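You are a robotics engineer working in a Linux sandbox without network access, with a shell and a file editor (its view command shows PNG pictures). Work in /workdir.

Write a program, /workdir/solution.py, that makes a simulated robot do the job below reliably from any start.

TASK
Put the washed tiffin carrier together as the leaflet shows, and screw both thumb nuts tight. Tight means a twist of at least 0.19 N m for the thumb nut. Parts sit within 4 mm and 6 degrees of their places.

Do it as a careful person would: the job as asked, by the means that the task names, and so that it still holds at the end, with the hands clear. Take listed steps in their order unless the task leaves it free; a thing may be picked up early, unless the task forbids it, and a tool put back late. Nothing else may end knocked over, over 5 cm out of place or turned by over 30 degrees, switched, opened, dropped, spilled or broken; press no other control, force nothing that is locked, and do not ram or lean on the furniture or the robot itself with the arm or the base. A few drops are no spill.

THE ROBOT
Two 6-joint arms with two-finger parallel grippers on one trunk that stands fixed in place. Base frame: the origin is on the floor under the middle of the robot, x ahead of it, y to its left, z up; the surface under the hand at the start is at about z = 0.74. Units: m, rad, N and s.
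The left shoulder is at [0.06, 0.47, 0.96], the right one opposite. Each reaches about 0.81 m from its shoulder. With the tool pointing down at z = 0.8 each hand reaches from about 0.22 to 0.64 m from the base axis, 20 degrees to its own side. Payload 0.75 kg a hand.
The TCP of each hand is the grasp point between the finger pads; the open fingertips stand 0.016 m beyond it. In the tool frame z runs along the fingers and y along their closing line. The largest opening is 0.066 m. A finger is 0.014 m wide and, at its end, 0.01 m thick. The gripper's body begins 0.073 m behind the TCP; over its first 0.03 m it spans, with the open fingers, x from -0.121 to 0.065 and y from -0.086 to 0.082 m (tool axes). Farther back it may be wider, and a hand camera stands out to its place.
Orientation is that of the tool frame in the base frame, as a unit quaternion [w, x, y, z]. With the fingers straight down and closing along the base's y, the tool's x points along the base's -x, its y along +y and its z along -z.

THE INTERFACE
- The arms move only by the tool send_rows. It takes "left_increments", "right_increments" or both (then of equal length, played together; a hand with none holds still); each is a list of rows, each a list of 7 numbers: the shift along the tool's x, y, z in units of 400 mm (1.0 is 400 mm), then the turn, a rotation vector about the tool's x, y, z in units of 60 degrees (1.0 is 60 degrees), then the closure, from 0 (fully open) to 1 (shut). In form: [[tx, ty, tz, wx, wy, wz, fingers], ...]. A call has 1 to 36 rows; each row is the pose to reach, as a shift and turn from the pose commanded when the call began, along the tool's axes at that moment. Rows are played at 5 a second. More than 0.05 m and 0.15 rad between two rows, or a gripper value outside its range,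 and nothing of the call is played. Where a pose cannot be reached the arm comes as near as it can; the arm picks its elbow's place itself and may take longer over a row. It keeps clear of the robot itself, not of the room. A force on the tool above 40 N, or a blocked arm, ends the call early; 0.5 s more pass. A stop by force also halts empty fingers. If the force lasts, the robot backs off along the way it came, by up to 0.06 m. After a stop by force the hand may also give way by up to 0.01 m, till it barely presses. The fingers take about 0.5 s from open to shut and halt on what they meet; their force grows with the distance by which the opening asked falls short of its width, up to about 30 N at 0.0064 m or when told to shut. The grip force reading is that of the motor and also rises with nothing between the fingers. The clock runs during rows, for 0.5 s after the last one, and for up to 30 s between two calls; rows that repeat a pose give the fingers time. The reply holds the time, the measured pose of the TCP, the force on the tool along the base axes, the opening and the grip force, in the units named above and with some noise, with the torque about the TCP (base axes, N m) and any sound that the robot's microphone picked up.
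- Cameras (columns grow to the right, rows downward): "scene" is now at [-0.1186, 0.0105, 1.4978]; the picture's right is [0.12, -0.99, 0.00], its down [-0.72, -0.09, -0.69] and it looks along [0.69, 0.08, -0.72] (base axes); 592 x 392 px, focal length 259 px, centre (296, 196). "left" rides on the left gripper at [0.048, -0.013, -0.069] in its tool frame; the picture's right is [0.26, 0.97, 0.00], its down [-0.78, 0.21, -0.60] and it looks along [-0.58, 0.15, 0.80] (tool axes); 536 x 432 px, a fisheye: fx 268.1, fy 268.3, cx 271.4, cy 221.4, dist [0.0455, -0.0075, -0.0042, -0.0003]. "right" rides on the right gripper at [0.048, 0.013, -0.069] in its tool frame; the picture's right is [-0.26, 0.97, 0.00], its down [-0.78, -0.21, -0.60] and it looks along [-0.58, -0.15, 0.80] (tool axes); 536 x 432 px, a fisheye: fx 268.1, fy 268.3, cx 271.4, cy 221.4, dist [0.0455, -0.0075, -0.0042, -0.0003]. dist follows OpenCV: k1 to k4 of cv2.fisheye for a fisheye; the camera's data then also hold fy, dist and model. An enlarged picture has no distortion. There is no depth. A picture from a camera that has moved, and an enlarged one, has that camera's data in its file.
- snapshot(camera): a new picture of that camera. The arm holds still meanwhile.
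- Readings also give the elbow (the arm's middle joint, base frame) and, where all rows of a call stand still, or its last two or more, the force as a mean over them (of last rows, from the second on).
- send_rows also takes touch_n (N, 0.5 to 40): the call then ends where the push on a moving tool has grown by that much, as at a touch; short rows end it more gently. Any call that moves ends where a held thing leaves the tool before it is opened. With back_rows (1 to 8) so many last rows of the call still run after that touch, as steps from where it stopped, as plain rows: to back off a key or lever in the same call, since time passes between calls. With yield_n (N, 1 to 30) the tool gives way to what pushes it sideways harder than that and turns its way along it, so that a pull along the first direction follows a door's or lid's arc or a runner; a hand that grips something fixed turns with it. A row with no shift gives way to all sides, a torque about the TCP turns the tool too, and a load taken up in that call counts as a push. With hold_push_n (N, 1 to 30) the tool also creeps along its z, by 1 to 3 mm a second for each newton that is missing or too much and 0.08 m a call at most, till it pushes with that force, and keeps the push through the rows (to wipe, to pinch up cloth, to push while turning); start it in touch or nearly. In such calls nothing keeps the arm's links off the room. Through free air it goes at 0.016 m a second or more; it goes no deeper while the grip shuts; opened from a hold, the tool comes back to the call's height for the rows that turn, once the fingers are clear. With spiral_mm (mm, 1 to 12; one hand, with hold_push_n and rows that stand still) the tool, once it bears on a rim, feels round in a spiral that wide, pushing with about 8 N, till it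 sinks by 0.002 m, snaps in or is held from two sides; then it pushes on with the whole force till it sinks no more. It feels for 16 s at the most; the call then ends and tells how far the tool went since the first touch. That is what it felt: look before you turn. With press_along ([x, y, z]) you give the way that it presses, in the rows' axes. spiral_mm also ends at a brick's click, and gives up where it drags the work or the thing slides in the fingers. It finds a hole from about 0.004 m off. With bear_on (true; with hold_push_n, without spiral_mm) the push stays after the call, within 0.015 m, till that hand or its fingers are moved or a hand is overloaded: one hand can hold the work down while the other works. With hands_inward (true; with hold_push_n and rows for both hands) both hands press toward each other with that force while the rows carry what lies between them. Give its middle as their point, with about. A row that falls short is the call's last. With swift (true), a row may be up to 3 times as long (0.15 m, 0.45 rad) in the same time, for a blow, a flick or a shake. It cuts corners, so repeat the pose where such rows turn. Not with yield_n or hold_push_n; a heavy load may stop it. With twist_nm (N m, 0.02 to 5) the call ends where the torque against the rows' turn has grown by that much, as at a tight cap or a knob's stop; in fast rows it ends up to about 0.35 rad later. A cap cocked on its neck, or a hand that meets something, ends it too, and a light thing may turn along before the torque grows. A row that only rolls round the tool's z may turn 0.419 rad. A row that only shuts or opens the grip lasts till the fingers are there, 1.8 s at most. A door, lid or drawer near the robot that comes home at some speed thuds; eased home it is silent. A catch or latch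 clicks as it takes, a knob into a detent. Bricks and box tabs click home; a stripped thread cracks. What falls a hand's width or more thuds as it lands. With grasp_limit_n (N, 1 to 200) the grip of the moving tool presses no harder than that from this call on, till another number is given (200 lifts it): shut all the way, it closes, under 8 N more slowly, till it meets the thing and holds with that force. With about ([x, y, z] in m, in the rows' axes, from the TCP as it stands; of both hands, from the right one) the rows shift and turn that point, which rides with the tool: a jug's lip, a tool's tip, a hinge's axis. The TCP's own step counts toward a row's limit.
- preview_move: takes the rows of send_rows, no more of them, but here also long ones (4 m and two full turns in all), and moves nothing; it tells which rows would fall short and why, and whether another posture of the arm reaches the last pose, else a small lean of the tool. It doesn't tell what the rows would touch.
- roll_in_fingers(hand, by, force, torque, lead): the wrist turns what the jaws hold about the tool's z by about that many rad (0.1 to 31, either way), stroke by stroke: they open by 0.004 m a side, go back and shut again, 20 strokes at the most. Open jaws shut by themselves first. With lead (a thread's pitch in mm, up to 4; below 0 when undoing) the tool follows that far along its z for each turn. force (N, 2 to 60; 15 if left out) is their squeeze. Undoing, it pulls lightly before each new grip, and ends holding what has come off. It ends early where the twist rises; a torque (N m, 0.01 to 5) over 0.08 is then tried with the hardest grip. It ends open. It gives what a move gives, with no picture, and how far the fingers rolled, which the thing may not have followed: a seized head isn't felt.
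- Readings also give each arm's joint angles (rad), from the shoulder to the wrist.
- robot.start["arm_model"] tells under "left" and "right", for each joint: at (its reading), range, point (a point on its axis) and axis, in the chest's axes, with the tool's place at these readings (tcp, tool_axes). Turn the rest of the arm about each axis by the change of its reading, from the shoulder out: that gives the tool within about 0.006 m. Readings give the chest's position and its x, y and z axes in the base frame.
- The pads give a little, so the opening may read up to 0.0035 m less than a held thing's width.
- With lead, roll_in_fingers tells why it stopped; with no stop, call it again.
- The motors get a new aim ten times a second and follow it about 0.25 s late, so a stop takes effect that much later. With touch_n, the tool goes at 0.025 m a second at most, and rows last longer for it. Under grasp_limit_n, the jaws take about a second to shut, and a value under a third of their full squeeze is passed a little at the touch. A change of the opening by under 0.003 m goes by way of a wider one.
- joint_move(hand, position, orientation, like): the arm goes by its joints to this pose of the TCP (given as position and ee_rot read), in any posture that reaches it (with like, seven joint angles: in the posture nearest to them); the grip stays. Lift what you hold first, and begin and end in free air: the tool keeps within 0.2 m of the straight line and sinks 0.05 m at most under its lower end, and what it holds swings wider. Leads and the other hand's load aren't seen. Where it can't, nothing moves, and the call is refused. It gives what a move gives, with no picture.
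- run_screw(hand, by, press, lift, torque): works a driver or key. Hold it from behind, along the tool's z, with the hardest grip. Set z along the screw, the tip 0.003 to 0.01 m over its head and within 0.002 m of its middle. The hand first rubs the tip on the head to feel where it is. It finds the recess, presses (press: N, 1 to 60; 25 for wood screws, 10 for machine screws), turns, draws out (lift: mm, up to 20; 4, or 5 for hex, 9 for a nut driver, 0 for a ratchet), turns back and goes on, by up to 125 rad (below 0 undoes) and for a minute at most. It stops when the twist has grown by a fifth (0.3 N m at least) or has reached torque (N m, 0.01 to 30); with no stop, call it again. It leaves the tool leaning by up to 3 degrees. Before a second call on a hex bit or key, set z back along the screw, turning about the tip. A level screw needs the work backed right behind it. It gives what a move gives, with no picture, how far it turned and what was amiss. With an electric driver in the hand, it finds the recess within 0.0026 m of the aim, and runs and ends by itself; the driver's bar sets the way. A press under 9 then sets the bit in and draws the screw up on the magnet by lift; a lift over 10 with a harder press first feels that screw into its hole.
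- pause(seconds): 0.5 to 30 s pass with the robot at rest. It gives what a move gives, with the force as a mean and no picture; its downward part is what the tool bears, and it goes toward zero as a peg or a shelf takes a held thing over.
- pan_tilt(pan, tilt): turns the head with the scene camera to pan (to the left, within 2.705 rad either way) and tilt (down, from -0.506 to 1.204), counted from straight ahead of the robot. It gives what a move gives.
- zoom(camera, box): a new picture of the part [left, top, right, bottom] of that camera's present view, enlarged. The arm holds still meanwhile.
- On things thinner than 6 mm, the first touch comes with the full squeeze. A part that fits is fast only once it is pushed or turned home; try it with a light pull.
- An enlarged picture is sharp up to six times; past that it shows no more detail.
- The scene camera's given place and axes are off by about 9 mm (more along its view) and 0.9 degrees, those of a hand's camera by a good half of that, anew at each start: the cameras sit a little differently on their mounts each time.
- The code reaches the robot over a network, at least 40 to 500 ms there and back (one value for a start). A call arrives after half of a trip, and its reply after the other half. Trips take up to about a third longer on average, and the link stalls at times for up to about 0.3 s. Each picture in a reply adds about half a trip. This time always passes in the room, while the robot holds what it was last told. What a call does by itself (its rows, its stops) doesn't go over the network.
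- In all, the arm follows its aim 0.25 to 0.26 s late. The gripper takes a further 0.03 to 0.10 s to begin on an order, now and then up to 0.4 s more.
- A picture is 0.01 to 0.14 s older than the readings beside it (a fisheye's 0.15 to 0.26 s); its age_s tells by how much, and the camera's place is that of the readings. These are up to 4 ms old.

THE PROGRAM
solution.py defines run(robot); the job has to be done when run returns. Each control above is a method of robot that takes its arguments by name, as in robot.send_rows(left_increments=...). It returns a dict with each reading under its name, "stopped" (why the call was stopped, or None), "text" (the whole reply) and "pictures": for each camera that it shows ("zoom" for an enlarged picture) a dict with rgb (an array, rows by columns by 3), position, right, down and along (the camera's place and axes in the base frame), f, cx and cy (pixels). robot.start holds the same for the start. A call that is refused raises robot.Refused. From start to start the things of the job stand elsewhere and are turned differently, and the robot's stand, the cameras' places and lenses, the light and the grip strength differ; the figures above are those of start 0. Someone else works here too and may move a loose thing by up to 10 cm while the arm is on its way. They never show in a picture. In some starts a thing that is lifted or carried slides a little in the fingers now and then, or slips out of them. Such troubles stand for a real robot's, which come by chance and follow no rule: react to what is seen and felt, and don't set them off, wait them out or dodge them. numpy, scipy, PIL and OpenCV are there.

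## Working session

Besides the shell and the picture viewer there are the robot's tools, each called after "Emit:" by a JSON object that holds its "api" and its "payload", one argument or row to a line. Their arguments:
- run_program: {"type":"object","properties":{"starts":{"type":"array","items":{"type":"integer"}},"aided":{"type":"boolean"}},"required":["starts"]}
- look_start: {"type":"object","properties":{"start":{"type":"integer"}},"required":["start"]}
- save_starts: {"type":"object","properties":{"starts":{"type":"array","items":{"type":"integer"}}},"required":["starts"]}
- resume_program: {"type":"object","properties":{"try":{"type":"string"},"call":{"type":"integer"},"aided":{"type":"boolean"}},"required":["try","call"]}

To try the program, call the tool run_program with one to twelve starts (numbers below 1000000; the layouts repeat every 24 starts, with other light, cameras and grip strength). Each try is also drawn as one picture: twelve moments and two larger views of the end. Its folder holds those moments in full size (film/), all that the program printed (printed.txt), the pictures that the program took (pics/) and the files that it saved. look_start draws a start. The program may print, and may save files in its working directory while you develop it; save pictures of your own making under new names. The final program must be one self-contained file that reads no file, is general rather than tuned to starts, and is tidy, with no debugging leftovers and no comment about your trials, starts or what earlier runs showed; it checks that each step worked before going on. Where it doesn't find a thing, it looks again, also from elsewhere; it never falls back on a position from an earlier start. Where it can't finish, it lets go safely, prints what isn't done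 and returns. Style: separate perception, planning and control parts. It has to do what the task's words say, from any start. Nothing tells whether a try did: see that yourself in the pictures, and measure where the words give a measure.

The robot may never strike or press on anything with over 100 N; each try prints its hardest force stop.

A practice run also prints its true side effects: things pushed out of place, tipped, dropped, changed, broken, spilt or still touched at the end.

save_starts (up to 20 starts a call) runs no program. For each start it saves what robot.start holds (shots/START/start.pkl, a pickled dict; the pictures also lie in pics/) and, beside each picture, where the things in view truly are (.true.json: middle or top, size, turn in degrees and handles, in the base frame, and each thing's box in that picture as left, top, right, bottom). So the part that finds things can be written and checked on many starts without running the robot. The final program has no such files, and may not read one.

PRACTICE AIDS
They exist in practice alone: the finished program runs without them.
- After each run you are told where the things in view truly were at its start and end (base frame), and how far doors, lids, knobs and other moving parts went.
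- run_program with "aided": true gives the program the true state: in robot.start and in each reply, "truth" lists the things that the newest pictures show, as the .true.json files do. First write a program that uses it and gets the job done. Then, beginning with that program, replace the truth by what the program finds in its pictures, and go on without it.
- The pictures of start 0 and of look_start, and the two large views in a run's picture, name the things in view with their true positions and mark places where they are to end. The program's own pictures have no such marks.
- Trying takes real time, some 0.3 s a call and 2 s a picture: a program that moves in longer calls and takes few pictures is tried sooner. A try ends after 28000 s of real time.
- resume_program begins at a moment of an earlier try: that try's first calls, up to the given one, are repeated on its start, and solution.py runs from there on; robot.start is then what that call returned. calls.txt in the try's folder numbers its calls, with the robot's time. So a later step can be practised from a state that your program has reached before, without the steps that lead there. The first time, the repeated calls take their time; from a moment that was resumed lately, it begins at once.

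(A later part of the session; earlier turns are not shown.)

```bash
cd /workdir/dev; cat p6_scene.py p4_linkage.py
```

```text
from p3_parts import *  #DEV
from contextlib import contextmanager
from itertools import permutations

# ======================================================================================
# Perception 3: what lies where. The scene camera, set level by the board, gives the frame
# in which everything is placed.
# ======================================================================================


class Part(Node):
    """One part of the carrier; its pose is None until it has been found."""

    def __init__(self, kind):
        super().__init__(None, kind.shape)
        self.kind, self.name, self.colour = kind, kind.name, None
        self.seat, self.seated = None, False        # its place in the frame's axes, and whether it is there
        self.twist = 0.0                            # with which a nut has been tightened

    def lose(self):
        """Forgets where the part is."""
        self.pose, self.seated, self.twist = None, False, 0.0

    def belief(self, shift, turn):
        """As spread; a round part keeps its turn about its own axis, which no picture shows."""
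        spin = np.r_[0, 0, 0, self.pose[:3, 2]] * self.kind.round / (0.1 * DEG)
        return spread(shift, turn) + np.outer(spin, spin)


class Scene:
    def __init__(self):
        self.trunk = Node(pose(), trunk_shape())
        self.board, self.leaflet = Node(None, board_shape()), Node(None, leaflet_shape())
        self.frame, self.lid, self.handle = Part(FRAME), Part(LID), Part(HANDLE)
        self.tins, self.nuts = [Part(TIN) for _ in range(3)], [Part(NUT) for _ in range(2)]
        self.parts = [*self.tins, self.lid, self.frame, self.handle, *self.nuts]

    def solids(self, *left_out):
        return [node for node in (self.trunk, self.leaflet, *self.parts) if node.pose is not None and node not in left_out]

    def board_margin(self, points):
        """How far inside the board's rim the points lie."""
        return (BOARD_SIZE[:2] / 2 - np.abs(apply(inverse(self.board.pose), points)[..., :2])).min(-1)

    def table_margin(self, points):
        """How far inside that part of the table the points lie which is sure to be there, going by the board."""
        return (BOARD_SIZE[:2] / 2 + (0, 0.2) - np.abs(apply(inverse(self.board.pose), points)[..., :2])).min(-1)

    def level(self, points, margin=0.0):
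        """The height of the board or the table under the points."""
        return TABLE_TOP + BOARD_SIZE[2] * (self.board_margin(points) > -margin)

    def headroom(self, points):
        """How far the points stay above the board and the table."""
        return (points[..., 2] - self.level(points, 2 * MM)).min(-1)

    def set_order(self, tins):
        """Gives each part its seat, with the tins in this order from the bottom up."""
        self.tins = tins
        for layer, part in enumerate([*tins, self.lid]):
            part.seat = pose(EZ * (BASE_TOP + layer * TIN_PITCH))
        self.handle.seat = shifted(self.lid.seat, EZ * 10 * MM)

    def sequence(self):
        return [*self.tins, self.lid, self.handle, *self.nuts]

    @contextmanager
    def foreseen(self, station, part):
        """For a while sets the scene as it will be at the part's turn, with the frame at the station."""
        present, sequence = {other: other.pose for other in self.parts}, self.sequence()
        self.frame.pose = station
        for earlier in sequence[:sequence.index(part)]:
            if earlier.kind is not NUT:
                earlier.pose = station @ earlier.seat
        try:
            yield
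        finally:
            for other, place in present.items():
                other.pose = place

    def work_area(self):
        reach = BOARD_SIZE[:2] / 2 + 0.11
        return np.maximum(self.board.pose[:2, 3] - reach, (TRUNK_FRONT, -1)), self.board.pose[:2, 3] + reach

    def follow_frame(self):
        """Puts the seated parts where the frame now stands."""
        for part in self.parts:
            if part.seated:
                part.pose = self.frame.pose @ part.seat

    def on_rim(self, part):
        """Whether the part may be propped on the board's rim."""
        margins = self.board_margin(apply(part.pose, part.shape.skin))
        return margins.min() < 4 * MM and margins.max() > -4 * MM and self.board_margin(part.pose[:3, 3]) < 0.015

    def resting_belief(self, part, shift=0.02):
        rise, tilt = (5 * MM, 0.5 * BOARD_SIZE[2] / part.shape.radius) if self.on_rim(part) else (1 * MM, 0)
        return part.belief((shift, shift, rise), np.array([1, 1, 20]) * DEG + tilt)

    def off_seat(self, part):
        """How far the part is from its seat, in the frame's axes, apart from turns that leave it the same."""
        off = inverse(self.frame.pose @ part.seat) @ part.pose
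        return off[:3, 3], max(tilt_of(off), 0 if part.kind.round else abs(wrap(yaw_of(off), np.pi)))

    def over_frame(self, place):
        if self.frame.pose is None:
            return False
        x, y, z = apply(inverse(self.frame.pose), place[:3, 3])
        return np.hypot(x, y) < ROD_X + 0.01 and z > BASE_TOP / 2

    def sits_right(self, part):
        shift, turn = self.off_seat(part)
        return norm(shift) < 3.5 * MM and turn < (12 if part.kind is NUT else 4) * DEG

    def overlaps(self, part):
        """Whether the part, as placed, would run through something else."""
        middle = apply(part.pose, part.shape.skin.mean(0))
        return any(clearance(part, other) < -3 * MM or
                   (isinstance(other, Part) and norm((other.pose[:3, 3] - middle)[:2]) < 0.6 * other.shape.radius
                    and other.kind in (TIN, LID, NUT))
                   for other in self.solids(part))


def seat_play(part):
    """How firmly a seated part keeps its place in the frame."""
    return spread(mm(0.4, 0.4, 2) if part.kind is NUT else 1.2 * MM, np.array([1.5, 1.5, 1]) * DEG)


def clearance(a, b):
    """The gap between two things, or some lower bound of it if they are far apart."""
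    far = norm(a.pose[:3, 3] - b.pose[:3, 3]) - a.shape.radius - b.shape.radius
    return far if far > 0.03 else a.shape.distance(apply(inverse(a.pose) @ b.pose, b.shape.skin))


SLACK = 2       # pixels by which an edge may be off in a coarse search


def spots_between(low, high, step):
    counts = np.ceil((np.array(high) - low) / step).astype(int)
    x, y = (low[k] + (np.arange(counts[k]) + 0.5) / counts[k] * (high[k] - low[k]) for k in (0, 1))
    return grid(x, y, 0, 0, 0, 0)[:, :3]


def sweep(view, shape, stances, spots, cell, slack):
    """Slides the shape's outline round each spot in each stance; returns (score, stance, spot), the best first."""
    found, middle = [], shape.skin.mean(0)
    for spot in spots:
        if not view.busy(spot, 0.55 * cell + shape.radius, slack):
            continue
        offsets = grid(*[span(0.55 * cell, slack / view.scale(spot))] * 2, 0, 0, 0, 0)[:, :3]
        centre = spot + EZ * middle[2]
        shifts = view.project(centre + offsets) - view.project(centre)
        for stance in stances:
            thing = Node(shifted(stance, spot), shape)
            outline = Outline(view, thing, (), gap=view.scale(spot) * min(shape.radius / 8, 0.02), margin=-60)
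            if len(outline) > 12:
                scores = outline.slid(shifts, slack)
                found.append((scores.max(), stance, spot + offsets[scores.argmax()]))
    return sorted(found, key=lambda entry: -entry[0])


def support(views, thing, screens):
    """The share of the thing's outlines that the pictures bear out, and how much of them there is to see."""
    outlines = [Outline(view, thing, screens) for view in views]
    seen = sum(len(outline) for outline in outlines)
    return sum(outline.support() * len(outline) for outline in outlines) / max(seen, 1), seen


def in_sight(view, thing, screens):
    """Whether most of what the thing would show lies in the picture and is not hidden."""
    return len(Outline(view, thing, screens)) > 0.7 * len(Outline(view, thing, (), margin=-1000))


def best_fit(views, thing, starts, belief, screens, reaches=(8, 4, 2)):
    """Fits the thing from each of the starts, with the belief that belief(thing) gives; it stays where it fits best."""
    fits = []
    for start in starts:
        thing.pose = start
        adjust(views, [thing], {thing: belief(thing)}, screens, reaches)
        fits.append((support(views, thing, screens)[0], thing.pose))
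    thing.pose = max(fits, key=lambda entry: entry[0])[1]


def refit(views, part, belief, screens):
    """Searches round the pose of a part that may have slid or turned, and moves it only if that fits better."""
    starts = [part.pose]
    likeliest_step(views, [part], part, np.linalg.inv(belief), screens)
    starts.append(part.pose)
    if part.kind is TIN:
        part.pose = starts[0]
        best_step(views, [part], part, np.outer(span(8 * DEG, 0.5 * DEG), np.r_[0, 0, 0, part.pose[:3, 2]]), 3, screens)
        starts[0] = part.pose
    best_fit(views, part, starts, lambda _: belief, screens, (6, 2))


def nut_attitudes(scene, view, nut):
    """The poses in which a nut may lie and still show in the same place."""
    middle = EZ * 10 * MM
    stances, pixel = NUT.stances(45 * DEG), view.project(apply(nut.pose, middle))
    heights = stances[:, 2] @ np.r_[middle, 1] + scene.level(nut.pose[:3, 3])
    if scene.on_rim(nut):
        leans = grid((20 * DEG, 65 * DEG), 0, np.arange(8) * 45 * DEG, 0, 0, 0)[:, :3]
        stances = np.r_[stances, pose(rotation=rot(leans * EZ) @ rot(leans * EX))]
        heights = np.r_[heights, np.full(len(leans), TABLE_TOP + 18 * MM)]
    return [pose(view.on_level(pixel, height) - stance[:3, :3] @ middle, stance[:3, :3]) for stance, height in zip(stances, heights)]


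def plain_attitude(scene, view, place):
    """A nut's pose, stood upright on the board or the table if it nearly is, and otherwise spun so that its x axis is level."""
    axis, middle = place[:3, 2], EZ * NUT_MIDDLE
    if tilt_of(place) > 11 * DEG:
        return pose(place[:3, 3], axes_from(cross(axis, unit(cross(EZ, axis))), axis))
    standing_on = lambda height: view.on_level(view.project(apply(place, middle)), height + NUT_MIDDLE) - middle
    return pose(standing_on(scene.level(standing_on(TABLE_TOP + BOARD_SIZE[2]), 7 * MM)))


def settle(scene, views, part, screens):
    """Fits a part that is known within a centimetre or so; returns how well it fits."""
    scale = min(view.scale(part.pose[:3, 3]) for view in views)
    if part.kind in (TIN, FRAME):
        adjust(views, [part], {part: spread((0.01, 0.01, 1e-4), 1e-3)}, screens, reaches=(8 * MM * scale, 3 * MM * scale))
        best_step(views, [part], part, grid(span(2 * MM, 2 * MM), span(2 * MM, 2 * MM), 0, 0, 0, span(90 * DEG, DEG)), 2, screens)
    turns = span(9 * DEG, 1.5 * DEG) if part.kind is HANDLE else 0
    best_step(views, [part], part, grid(span(9 * MM, 1.5 * MM), span(9 * MM, 1.5 * MM), 0, 0, 0, turns), 2, screens)
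    starts = nut_attitudes(scene, views[0], part) if part.kind is NUT and scale > 1500 else [part.pose]
    best_fit(views, part, starts, scene.resting_belief, screens, (max(5, 2.5 * MM * scale), 3, 2))
    fit, seen = support(views, part, screens)
    if part.kind is NUT:
        part.pose = plain_attitude(scene, views[0], part.pose)
    return fit * min(1.0, seen / (0.6 * support(views, part, ())[1] + 1))


def likely_places(scene, view, kind, area, screens, count):
    """Up to count poses, the best first, in which the picture may show a part of this kind."""
    cell = min(0.1, 0.25 * (view.eye[2] - TABLE_TOP))
    spots = spots_between(*area, cell)
    spots[:, 2] = scene.level(spots)
    stances = kind.stances(12 * DEG if kind is HANDLE else 45 * DEG if kind is NUT else np.pi)
    found, tried, fits = sweep(view, kind.mark, stances, spots, cell, SLACK), [], []
    for score, stance, spot in found:
        if score < max(0.3, 0.5 * found[0][0]) or len(fits) == count:
            break
        if any(norm(spot - other) < 0.02 and (kind is NUT or abs(tilt - tilt_of(stance)) < 0.1) for other, tilt in tried):
            continue
        tried.append((spot, tilt_of(stance)))
        part = Part(kind)
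        part.pose = shifted(stance, view.on_level(view.project(spot), scene.level(spot)))
        if not scene.overlaps(part):
            fits.append((settle(scene, [view], part, screens), part.pose))
    print('   likely', kind.name, [(round(f, 2), round(tilt_of(p) / DEG)) for f, p in fits])  #DEV
    return [place for fit, place in sorted(fits, key=lambda entry: -entry[0]) if fit > 0.4]


def rough_board(view):
    """The board's pose, from where the colour that prevails in front of the robot is densest."""
    step, top = 0.01, TABLE_TOP + BOARD_SIZE[2]
    points = np.stack([*np.mgrid[0.05:0.95:step, -0.7:0.7:step], np.full((90, 140), top)], -1)
    tints = chroma(view.colours(view.project(points)))
    central = tints[(np.abs(points[..., :2] - (0.45, -0.04)) < (0.1, 0.2)).all(-1)]
    alike = np.abs(tints - np.median(central.real) - 1j * np.median(central.imag)) < 0.1
    density = cv2.blur(alike.astype(np.float32), tuple(int(n) for n in BOARD_SIZE[1::-1] / step))
    return pose(points[density > 0.99 * density.max()].mean(0))


def place_trunk(view, trunk):
    """Fits the robot's trunk to the nearest long edge that runs across the picture."""
    steps = grid(span(0.04, MM), 0, 0, 0, 0, span(2 * DEG, 0.25 * DEG))
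    scores = Outline(view, trunk, ()).scores(inverse(view.camera.pose) @ nudged(pose(), steps), 0)
    if scores.max() > 0.35:
        trunk.pose = nudged(pose(), steps[np.argmax(np.minimum(scores, 0.35) - steps[:, 0])])
        adjust([view], [trunk], {trunk: spread((0.01, 1e-4, 1e-4), (1e-4, 1e-4, 0.03))}, reaches=(3, 2))


def wall_colour(view, tin, screens):
    """The colour of the tin's outside."""
    facing = np.arctan2(*(view.eye - tin.pose[:3, 3])[1::-1])
    points = np.array([tin.pose[:3, 3] + 61 * MM * heading(facing + turn) + EZ * height
                       for turn in span(1.1, 0.05) for height in mm(12, 30, 35, 40)])
    return np.median(view.colours(view.project(points[~hidden_by(screens, view.eye, points)])), axis=0)


def chroma(colours):
    """Colours as complex numbers: the angle is the hue and the length the saturation."""
    return colours @ np.exp(2j * np.pi / 3 * np.arange(3)) / (colours.max(-1) + 5)


def hue_gap(part, other):
    return 0.0 if part.colour is None else abs(np.angle(chroma(part.colour) / chroma(other.colour)))


def stacking_order(view, leaflet, tins):
    """The tins from the bottom up, by which colour is drawn right above which on the leaflet."""
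    low_left, low_right, _, high_left = apply(leaflet.pose, LEAFLET_FACE)
    up, across = np.mgrid[0.02:0.98:300j, 0.02:0.98:420j][..., None]
    colours = view.colours(view.project(low_left + up * (high_left - low_left) + across * (low_right - low_left)))
    white_balance = 200 / np.median(colours, axis=(0, 1))
    drawn, real = chroma(colours * white_balance), chroma(np.array([tin.colour for tin in tins]) * white_balance)
    misses = np.abs(np.angle(drawn[..., None] / real))
    vivid = (np.abs(drawn) > 0.17) & (misses.min(-1) < 35 * DEG)
    patches = [cv2.erode((vivid & (misses.argmin(-1) == k)).astype(np.uint8), np.ones((2, 5))) for k in range(len(tins))]
    above = lambda low, high: sum(int((patches[low][:-rise] & patches[high][rise:]).sum()) for rise in range(2, 10))
    votes = {order: min(above(*pair) for pair in zip(order, order[1:])) for order in permutations(range(len(tins)))}
    best, second = sorted(votes, key=votes.get, reverse=True)[:2]
    print('votes', votes[best], votes[second])  #DEV
    return [tins[k] for k in best] if votes[best] > 2 * votes[second] + 20 else None
from p1_geometry import *  #DEV

# ======================================================================================
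# The arm's kinematics, for any number of postures at once.
# ======================================================================================

JOINTS = [0, 1, 3, 4, 5, 6]       # the readings list one more joint, which is fixed


def turns(axis, angles):
    """Rotations about the x, y or z axis (0, 1 or 2)."""
    result, i, j = np.zeros(np.shape(angles) + (3, 3)), NEXT[axis], LAST[axis]
    result[..., axis, axis] = 1
    result[..., i, i] = result[..., j, j] = np.cos(angles)
    result[..., j, i] = np.sin(angles)
    result[..., i, j] = -result[..., j, i]
    return result


class Linkage:
    """Waist, shoulder, elbow and a spherical wrist. Angles about upright axes count counter-clockwise."""

    def __init__(self, model, chest):
        points, at = np.array(model["point"])[JOINTS], np.array(model["at"])[JOINTS]
        self.sense = np.ones(6)
        self.sense[[0, 3, 5]] = np.sign(model["axis"][0][2])
        self.range = np.sort(np.array(model["range"])[JOINTS] * self.sense[:, None], 1)
        self.shoulder = points[1] + chest
        upper = points[2] - points[1]
        self.upper, self.fore, self.hand = norm(upper), norm(points[4] - points[2]), norm(model["tcp"] - points[4])
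        self.crook = np.arctan2(upper @ heading(at[0] * self.sense[0]), upper[2]) - at[1]

    def chain(self, q):
        """Elbow, wrist, tool pose and the six joint axes."""
        q = np.asarray(q, float)
        waist = turns(2, q[..., 0])
        fore = waist @ turns(1, q[..., 1] + q[..., 2])
        rolled = fore @ turns(2, q[..., 3])
        hand = rolled @ turns(1, q[..., 4]) @ turns(2, q[..., 5])
        elbow = self.shoulder + self.upper * (waist @ turns(1, q[..., 1] + self.crook))[..., 2]
        wrist = elbow + self.fore * fore[..., 2]
        axes = np.stack([waist[..., 2], waist[..., 1], waist[..., 1], fore[..., 2], rolled[..., 1], hand[..., 2]], -2)
        return elbow, wrist, pose(wrist + self.hand * hand[..., 2], hand), axes

    def tool(self, q):
        return self.chain(q)[2]

    def _motions(self, q, points):
        """How each of the points moves per radian of each joint: [..., point, joint, axis]."""
        elbow, wrist, _, axes = self.chain(q)
        shoulder = np.broadcast_to(self.shoulder, elbow.shape)
        pivots = np.stack([shoulder, shoulder, elbow, wrist, wrist, wrist], -2)
        return cross(axes[..., None, :, :], points[..., None, :] - pivots[..., None, :, :]), axes

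    def jacobian(self, q):
        """The nudge of the tool per radian of each joint, one column a joint."""
        motions, axes = self._motions(q, self.tool(q)[..., None, :3, 3])
        return np.swapaxes(np.concatenate([motions[..., 0, :, :], axes], -1), -1, -2)

    def weight(self, q, load=0.0):
        """The torque in each joint that holds up the arm and a load (kg) at the tool."""
        elbow, wrist, tool, _ = self.chain(q)
        centres = np.stack([0.3 * self.shoulder + 0.7 * elbow, 0.45 * elbow + 0.55 * wrist,
                            tool[..., :3, :] @ (-0.02, 0, -0.115, 1), tool[..., :3, 3]], -2)
        masses = np.array([0.8, 0.75, 0.7, load])[:, None] * (np.arange(6) < np.array([2, 3, 6, 6])[:, None])
        return 9.81 * (self._motions(q, centres)[0][..., 2] * masses).sum(-2)

    def joints(self, tool):
        """The elbow-up posture that reaches the pose, or comes nearest to it."""
        wrist = tool[..., :3, 3] - self.hand * tool[..., :3, 2] - self.shoulder
        distance = np.linalg.norm(wrist, axis=-1)
        bend = np.arccos(((distance ** 2 - self.upper ** 2 - self.fore ** 2) / (2 * self.upper * self.fore)).clip(-1, 1))
        lean = np.arccos(wrist[..., 2] / distance) - np.arctan2(self.fore * np.sin(bend), self.upper + self.fore * np.cos(bend))
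        waist = np.arctan2(wrist[..., 1], wrist[..., 0])
        rest = np.swapaxes(turns(2, waist) @ turns(1, lean + bend), -1, -2) @ tool[..., :3, :3]
        return np.stack([waist, lean - self.crook, bend + self.crook, np.arctan2(rest[..., 1, 2], rest[..., 0, 2]),
                         np.arccos(rest[..., 2, 2].clip(-1, 1)), np.arctan2(rest[..., 2, 1], -rest[..., 2, 0])], -1)

    def room(self, q):
        """How far a posture is from the joints' limits, the stretched elbow and the straight wrist, in rad."""
        low, high = self.range.T.copy()
        low[[2, 3, 4]], high[3] = (self.crook + 0.25, -1.9, 0.1), 1.9
        return np.minimum(q - low, high - q).min(-1)
```

```bash
cd /workdir/dev; cat p7_eyes.py; cd ../runs/031_start50; awk '/===== handle/{f=1} f' log.txt | grep -v -e picture -e ' obs ' | cut -c1-140 | tail -32
```

```text
from p5_arm import *  #DEV
from p6_scene import *  #DEV

# ======================================================================================
# Perception 4: taking pictures, and keeping the scene and the arms' true places up to date.
# ======================================================================================

import devtools as DEV  #DEV
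GOOD_FIT = 0.58         # the least support of a part that is there


class Eyes:
    def __init__(self, link, scene, arms):
        self.link, self.scene, self.arms = link, scene, arms
        self.whole = None

    def _with_arms(self, view, *left_out):
        view.screens = view.screens + [node for arm in self.arms if arm not in left_out for node in arm.solids()]
        return view

    def _snapshot(self, name, camera=None):
        return View(self.link.call("snapshot", camera=name)["pictures"][name], camera, name)

    def face_table(self, pan):
        self.link.call("pan_tilt", pan=pan, tilt=0.85)
        self.whole = self._snapshot("scene")

    def _zoom(self, camera, box):
        return self.link.call("zoom", camera=camera, box=[float(edge) for edge in box])["pictures"]["zoom"]

    def close_up(self, things, wide=None):
        """An enlarged picture of the things, from the head or from the hand that took the wide picture."""
        wide = wide or self.whole
        pixels = wide.project(np.concatenate([apply(thing.pose, thing.shape.skin) for thing in things]))
        half = wide.size / 2 * np.clip(((np.ptp(pixels, axis=0) * 1.1 + 14) / wide.size).max(), 1 / 6 if wide is self.whole else 1 / 3, 1)
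        middle = np.clip((pixels.min(0) + pixels.max(0)) / 2, half, wide.size - half)
        view = View(self._zoom(wide.name, np.r_[middle - half, middle + half]), wide.camera)
        view.screens = wide.screens
        return self._with_arms(view) if wide is self.whole else view

    def overview(self):
        """Two enlarged pictures side by side, which together show the table."""
        width, height = self.whole.size / 3
        bottom = np.clip(self.whole.project(apply(self.scene.trunk.pose, (TRUNK_FRONT, 0, TRUNK_TOP)))[1] + 4, height, 3 * height)
        boxes = [np.array([left, bottom - height, left + width, bottom]) for left in (0.5 * width, 1.5 * width)]
        tiles = [self._zoom("scene", box) for box in boxes]
        gains = [self.whole.rgb[top:low, left:right].mean((0, 1)) / tile["rgb"].mean((0, 1))
                 for tile, (left, top, right, low) in zip(tiles, np.round(boxes).astype(int))]
        joined = np.hstack([tile["rgb"] * gain for tile, gain in zip(tiles, gains)])
        return self._with_arms(View(dict(tiles[0], rgb=joined), self.whole.camera))

    def find_furniture(self, overview):
        """Finds the board, sets the scene camera level by it and by the parts on it, and finds the leaflet."""
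        scene, board, leaflet = self.scene, self.scene.board, self.scene.leaflet
        large = [*scene.tins, scene.lid, scene.frame]
        board.pose = rough_board(self.whole)
        place_trunk(self.whole, scene.trunk)
        best_step([self.whole], [board], board, grid(*[span(0.03, 0.005)] * 2, 0, 0, 0, span(12 * DEG, DEG)), 2, [scene.trunk])
        self.level_camera(overview, [], (12, 8, 5, 3, 2))
        self.search(overview, large, scene.work_area())
        self.level_camera(overview, [part for part in large if part.pose is not None and scene.board_margin(part.pose[:3, 3]) > 0.02],
                          (8, 5, 3, 2))
        spots = spots_between((0.6, -0.5), (1.0, 0.5), 0.1) + EZ * TABLE_TOP
        stances = about_z(span(12 * DEG, 3 * DEG))
        leaflet.pose = shifted(*sweep(self.whole, leaflet.shape, stances, spots, 0.1, 2)[0][1:])
        adjust([self.whole], [leaflet], {leaflet: spread((0.05, 0.05, MM), (0.003, 0.003, 0.1))}, reaches=(5, 3, 2))
        return min(support([overview], board, scene.solids())[0], support([self.whole], leaflet, [])[0])

    def level_camera(self, view, parts, reaches):
        """Moves the scene camera till the board, and these parts on it, lie flat at the board's height."""
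        things, trunk = [self.scene.board, *parts], self.scene.trunk
        beliefs = {thing: spread((0.05, 0.05, 1e-4), (1e-4, 1e-4, 0.1)) for thing in things}
        flat = {thing: upright(*thing.pose[:2, 3], TABLE_TOP + BOARD_SIZE[2], yaw_of(thing.pose)) for thing in things}
        fringe = Rider(view.camera, inverse(view.camera.pose) @ shifted(trunk.pose, EX * 5 * MM), trunk.shape)
        adjust([view], things, {**beliefs, view.camera: spread(0.009, DEG)}, [fringe], reaches, {**flat, view.camera: view.given})
        place_trunk(self.whole, trunk)

    def search(self, view, parts, area):
        """Looks for the parts in one picture, and checks each likely place in a close-up."""
        scene, wide = self.scene, view if view.name else None
        for part in parts:
            part.pose = None
        for screen in scene.solids() + view.screens:
            view.blank(screen, SLACK)
        for kind in dict.fromkeys(part.kind for part in parts):
            wanted, found = [part for part in parts if part.kind is kind], Part(kind)
            for found.pose in likely_places(scene, view, kind, area, scene.solids(), len(wanted) + 3):
                if not wanted or scene.overlaps(found):
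                    continue
                near = self.close_up([found], wide)
                fit = settle(scene, [near], found, scene.solids())
                print(f'  {kind.name} sweep 0.00 fit {fit:.2f}', found.pose[:3, 3].round(3), round(tilt_of(found.pose) / DEG))  #DEV
                DEV.show(near, [found], scene.solids(), 'found')  #DEV
                if fit > GOOD_FIT:
                    found.colour = wall_colour(near, found, scene.solids()) if kind is TIN else None
                    part = min(wanted, key=lambda part: hue_gap(part, found))
                    part.pose, part.colour = found.pose, found.colour
                    wanted.remove(part)
                    view.blank(part, SLACK)

    def hand_view(self, arm):
        """A picture from the hand, with its camera placed as the arm believes."""
        view = self._snapshot(arm.name, Node(arm.pose @ arm.mount))
        own_hand = hand_shape(round(arm.opening / MM), arm.side, camera=False)
        view.screens.append(Rider(view.camera, inverse(arm.mount), own_hand))
        return self._with_arms(view, arm)

    def examine(self, arm, part):
        """Places a part as the hand before it sees it, seeking round about if need be; tells whether it was found."""
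        spot = part.pose[:2, 3]
        found = self.observe([arm], [part])[0] > GOOD_FIT
        if part.kind is NUT:
            near = self.close_up([part], self.hand_view(arm))
            fit = settle(self.scene, [near], part, self.scene.solids(part))
            DEV.log('nut', '%.2f' % fit, part.pose[:3, 3].round(3), part.pose[:3, 2].round(2)); DEV.truth('nut', near=part.pose); DEV.show(near, [part], [], 'nut')  #DEV
            found = fit > GOOD_FIT
        if not found:
            self.search(self.hand_view(arm), [part], (spot - 0.13, spot + 0.13))
        return part.pose is not None

    def find_stack(self, overview):
        """Follows the frame, with the parts that sit in it, to where it now stands, and notes those that have gone."""
        scene = self.scene
        top = [part for part in [*scene.tins, scene.handle] if part.seated][-1]
        stack, known = [scene.frame] + [part for part in scene.parts if part.seated], scene.frame.pose
        for reach in (0.01, 0.13):
            spot = known[:3, 3]
            stances = nudged(pose(EZ * top.seat[2, 3], scene.frame.pose[:3, :3]), grid(0, 0, 0, 0, 0, span(6 * reach, 6 * DEG)))
            spots = spots_between(spot[:2] - reach, spot[:2] + reach, 0.1) + EZ * spot[2]
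            for _, stance, spot in sweep(overview, top.shape, stances, spots, min(0.1, 2 * reach), SLACK)[:1]:
                scene.frame.pose = pose(spot, stance[:3, :3])
            scene.follow_frame()
            near, ties = self.close_up(stack), {part: Rider(scene.frame, part.seat, part.shape) for part in stack[1:]}
            adjust([near], stack, {scene.frame: scene.resting_belief(scene.frame), **{part: seat_play(part) for part in ties}},
                   scene.solids(), (12, 6, 3, 2), ties)
            fit = support([near], top, scene.solids())[0]
            DEV.show(near, stack, [], 'stack'); DEV.log('stack at', scene.frame.pose[:3, 3].round(3), '%.2f' % fit)  #DEV
            if fit > GOOD_FIT:
                for nut in scene.nuts:
                    if nut.seated and in_sight(near, nut, scene.solids()) and support([near], nut, scene.solids())[0] < 0.45:
                        nut.lose()
                return scene.follow_frame()
            scene.frame.pose = known
        scene.follow_frame()
        for part in scene.sequence()[scene.sequence().index(top):]:
            part.lose()
        raise Trouble(f"the frame was not found with its {top.name} on it")

    def find_on_frame(self, part):
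        """Looks whether the part has come to rest on the frame, in its seat or where it was last seen."""
        scene = self.scene
        starts = [scene.frame.pose @ part.seat] + [part.pose] * (part.pose is not None)
        near = self.close_up([Node(start, part.shape) for start in starts])
        best_fit([near], part, starts, lambda part: part.belief(4 * MM, 5 * DEG), scene.solids(part), (12, 6, 3, 2))
        DEV.show(near, [part], scene.solids(part), 'onframe'); DEV.log('on frame', part.name, support([near], part, scene.solids(part)), scene.off_seat(part))  #DEV
        if support([near], part, scene.solids(part))[0] > GOOD_FIT + 0.1:
            part.seated = scene.sits_right(part)
        else:
            part.lose()

    def find_mount(self, arm):
        """Finds where the hand's camera sits, from how it sees the fingers."""
        view = self._snapshot(arm.name, Node(arm.given_mount))
        fingers = Node(pose(), finger_edges(round(arm.opening / MM, 1)))
        best_step([view], [fingers], view.camera, grid(span(0.012, 0.002), span(0.012, 0.002), span(0.015, 0.003), 0, 0, 0), 3)
        adjust([view], [fingers], {view.camera: spread(0.005, 0.5 * DEG)}, reaches=(6, 3, 2), before={view.camera: arm.given_mount})
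        arm.mount = view.camera.pose
        DEV.show(view, [fingers], [], 'mount')  #DEV
        DEV.log('mount', arm.name, DEV.fmt(difference(arm.mount, arm.given_mount)), support([view], fingers, [])[0])  #DEV
        return support([view], fingers, [])[0]

    def observe(self, arms, focus=(), head=False):
        """Fits the hands' cameras and the parts in focus to new pictures, and teaches the arms where they are.

        The parts in focus are left placed just as the first hand sees them. Returns how well each of them fits.
        """
        DEV.dump('observe', arms=arms, focus=focus, head=head)  #DEV
        scene, carried = self.scene, [arm.held for arm in self.arms if arm.held]
        views = [self.hand_view(arm) for arm in arms]
        views += [self.close_up(focus[:1], view) for view in views[1:]] + ([self.close_up(focus)] if head else [])
        standing = [scene.board] + scene.solids(scene.trunk, *carried)
        before = {node: node.pose for node in standing + carried + [view.camera for view in views]}
        beliefs = {node: spread(mm(2, 2, 1), np.array([0.4, 0.4, 1]) * DEG) for node in standing}
        beliefs.update({part: scene.resting_belief(part, 5 * MM) for part in [scene.frame, *focus] if part in standing})
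        for part in scene.parts:
            if part.seated:
                before[part], beliefs[part] = Rider(scene.frame, part.seat, part.shape), seat_play(part)
        for arm, view in zip(arms, views):
            to_camera = lever(view.eye - arm.pose[:3, 3])
            covariance = to_camera @ (2 * arm.error.covariance(arm.joints)) @ to_camera.T
            load = [Rider(view.camera, inverse(arm.mount) @ arm.in_hand, arm.held.shape)] if arm.held else []
            likeliest_step([view], standing, view.camera, covariance, [scene.trunk, *load])
            beliefs[view.camera] = np.linalg.inv(covariance)
            for rider in load:
                before[arm.held], arm.held.pose = rider, rider.pose
        beliefs.update({part: part.belief(3 * MM, 4 * DEG) for part in carried})
        adjust(views, standing + carried, beliefs, [scene.trunk], (6, 3), before)
        for part in carried:
            refit(views, part, beliefs[part], scene.solids(part))
        covariances = adjust(views, standing + carried, beliefs, [scene.trunk], (3, 2)[not carried:], before)
        fits = [support(views, part, scene.solids(part))[0] for part in focus]
        for view in views: DEV.show(view, standing + carried, [scene.trunk], 'obs')  #DEV
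        for arm, view in zip(arms, views):
            seen = [support([view], node, scene.solids(node)) for node in standing]
            borne_out = sum(fit * count for fit, count in seen)
            tool = view.camera.pose @ inverse(arm.mount)
            DEV.log('obs', arm.name, 'surprise', DEV.fmt(difference(tool, arm.pose)), 'fit %.2f of %d' % (borne_out / (1 + sum(c for _, c in seen)), sum(c for _, c in seen)), np.round(fits, 2))  #DEV
            if borne_out > 0.45 * sum(count for _, count in seen) + 20:
                to_tool = lever(tool[:3, 3] - view.eye)
                noise = to_tool @ covariances[view.camera] @ to_tool.T + np.linalg.inv(spread(0.5 * MM, 0.15 * DEG))
                arm.error.learn(arm.joints, difference(tool, arm.reading), noise)
        as_seen = arms[0].pose @ arms[0].mount @ inverse(views[0].camera.pose) if not carried else pose()
        seen = [part for part, fit in zip(focus, fits) if fit > GOOD_FIT]
        seen += [scene.frame] * any(part.seated for part in seen)
        for node in sorted(standing, key=lambda node: isinstance(before[node], Rider)):
            expected = before[node]
            node.pose = as_seen @ node.pose if node in seen else expected.pose if isinstance(expected, Rider) else expected
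        for arm in self.arms:
            arm.hold(arm.held)
        return fits
 474.6 #225 peck    1.4   -0.3    3.6 | -0.04  -0.31   0.13
 474.6 #229 look    0.5    0.4    4.4 | -0.40  -0.38  -0.09 miss 0.7 mouth 16 [0.73 0.81]
 485.7 #236 look   -1.2   -0.1    0.5 | -0.22   0.11   0.22 miss 1.2 mouth 16 [0.77 0.8 ]
 485.7 #236    truth carrying handle [0.369, 0.02, 0.951] -91.0 0 [0.915, 0.987]
 485.7 #236    truth carrier frame [0.369, 0.021, 0.841] 89.0 0 [0.75, 0.931]
 485.7 #236 ===== nut
 485.7 #236 checkpoint 236 17:10:32 cpu 112
 502.1 #242 nut 0.70 [0.599 0.133 0.74 ] [0. 0. 1.]
 502.1 #242    truth thumb nut [0.608, 0.123, 0.748] -135.0 0 [0.74, 0.757]
 507.4 #243 at grasp    3.8    2.5    3.6 | -0.03  -0.35   0.28
 508.8 #244 gripped 0.0 18.1    3.8    2.5    3.4 |  0.08  -0.57  -0.02
 508.8 #244 TROUBLE the fingers missed the nut
 519.4 #250 stack at [0.36  0.03  0.752] 0.84
 519.4 #251 on frame nut (0.29011145315831993, 84) (array([ 0.00616603, -0.00143237, -0.00217373]), 0.06844482692771293)
 519.4 #252 on frame nut (0.27953519653445574, 85) (array([-0.00414382, -0.00010384, -0.00238272]), 0.08505297770474177)
 543.1 #263 nut 0.61 [0.196 0.115 0.745] [-0.71 -0.02  0.7 ]
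 543.1 #263    truth thumb nut [0.201, 0.108, 0.752] 129.0 45 [0.733, 0.771]
 553.0 #264 ===== nut
 553.0 #264 checkpoint 264 17:11:56 cpu 118
 568.2 #269 nut 0.61 [0.619 0.059 0.74 ] [0. 0. 1.]
 568.2 #269    truth thumb nut [0.623, 0.05, 0.748] -134.0 0 [0.74, 0.757]
 573.3 #270 at grasp    0.8   -0.4    1.4 |  0.11  -0.34   0.09
 574.7 #271 gripped 0.024 33.5    0.9   -0.1    1.8 |  0.13  -0.14  -0.04
 577.3 #274 in hand 0.024    3.6   -1.2   -5.1 |  1.11   3.45  -1.11
 577.3 #274    truth thumb nut [0.623, 0.051, 0.788] -135.0 0 [0.779, 0.797]
 577.3 #274 TROUBLE no hand can bring the nut to its place
 577.3 #277 stack at [0.36  0.03  0.753] 0.84
 577.3 #277 TROUBLE no hand can bring the nut to its place
 577.3 #280 stack at [0.36  0.03  0.753] 0.85
 577.3 #280 TROUBLE no hand can bring the nut to its place
 577.3 #283 stack at [0.36  0.03  0.753] 0.84
 577.3 #283 TROUBLE no hand can bring the nut to its place
```

```bash
cd /workdir; ls; wc -l dev/p*.py
```

```text
dev
pics
runs
shots
solution.py
start0
tmp
   108 dev/p1_geometry.py
   442 dev/p2_vision.py
   188 dev/p3_parts.py
    83 dev/p4_linkage.py
   212 dev/p5_arm.py
   305 dev/p6_scene.py
   220 dev/p7_eyes.py
   395 dev/p8_planner.py
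   458 dev/p9_job.py
  2411 total
```

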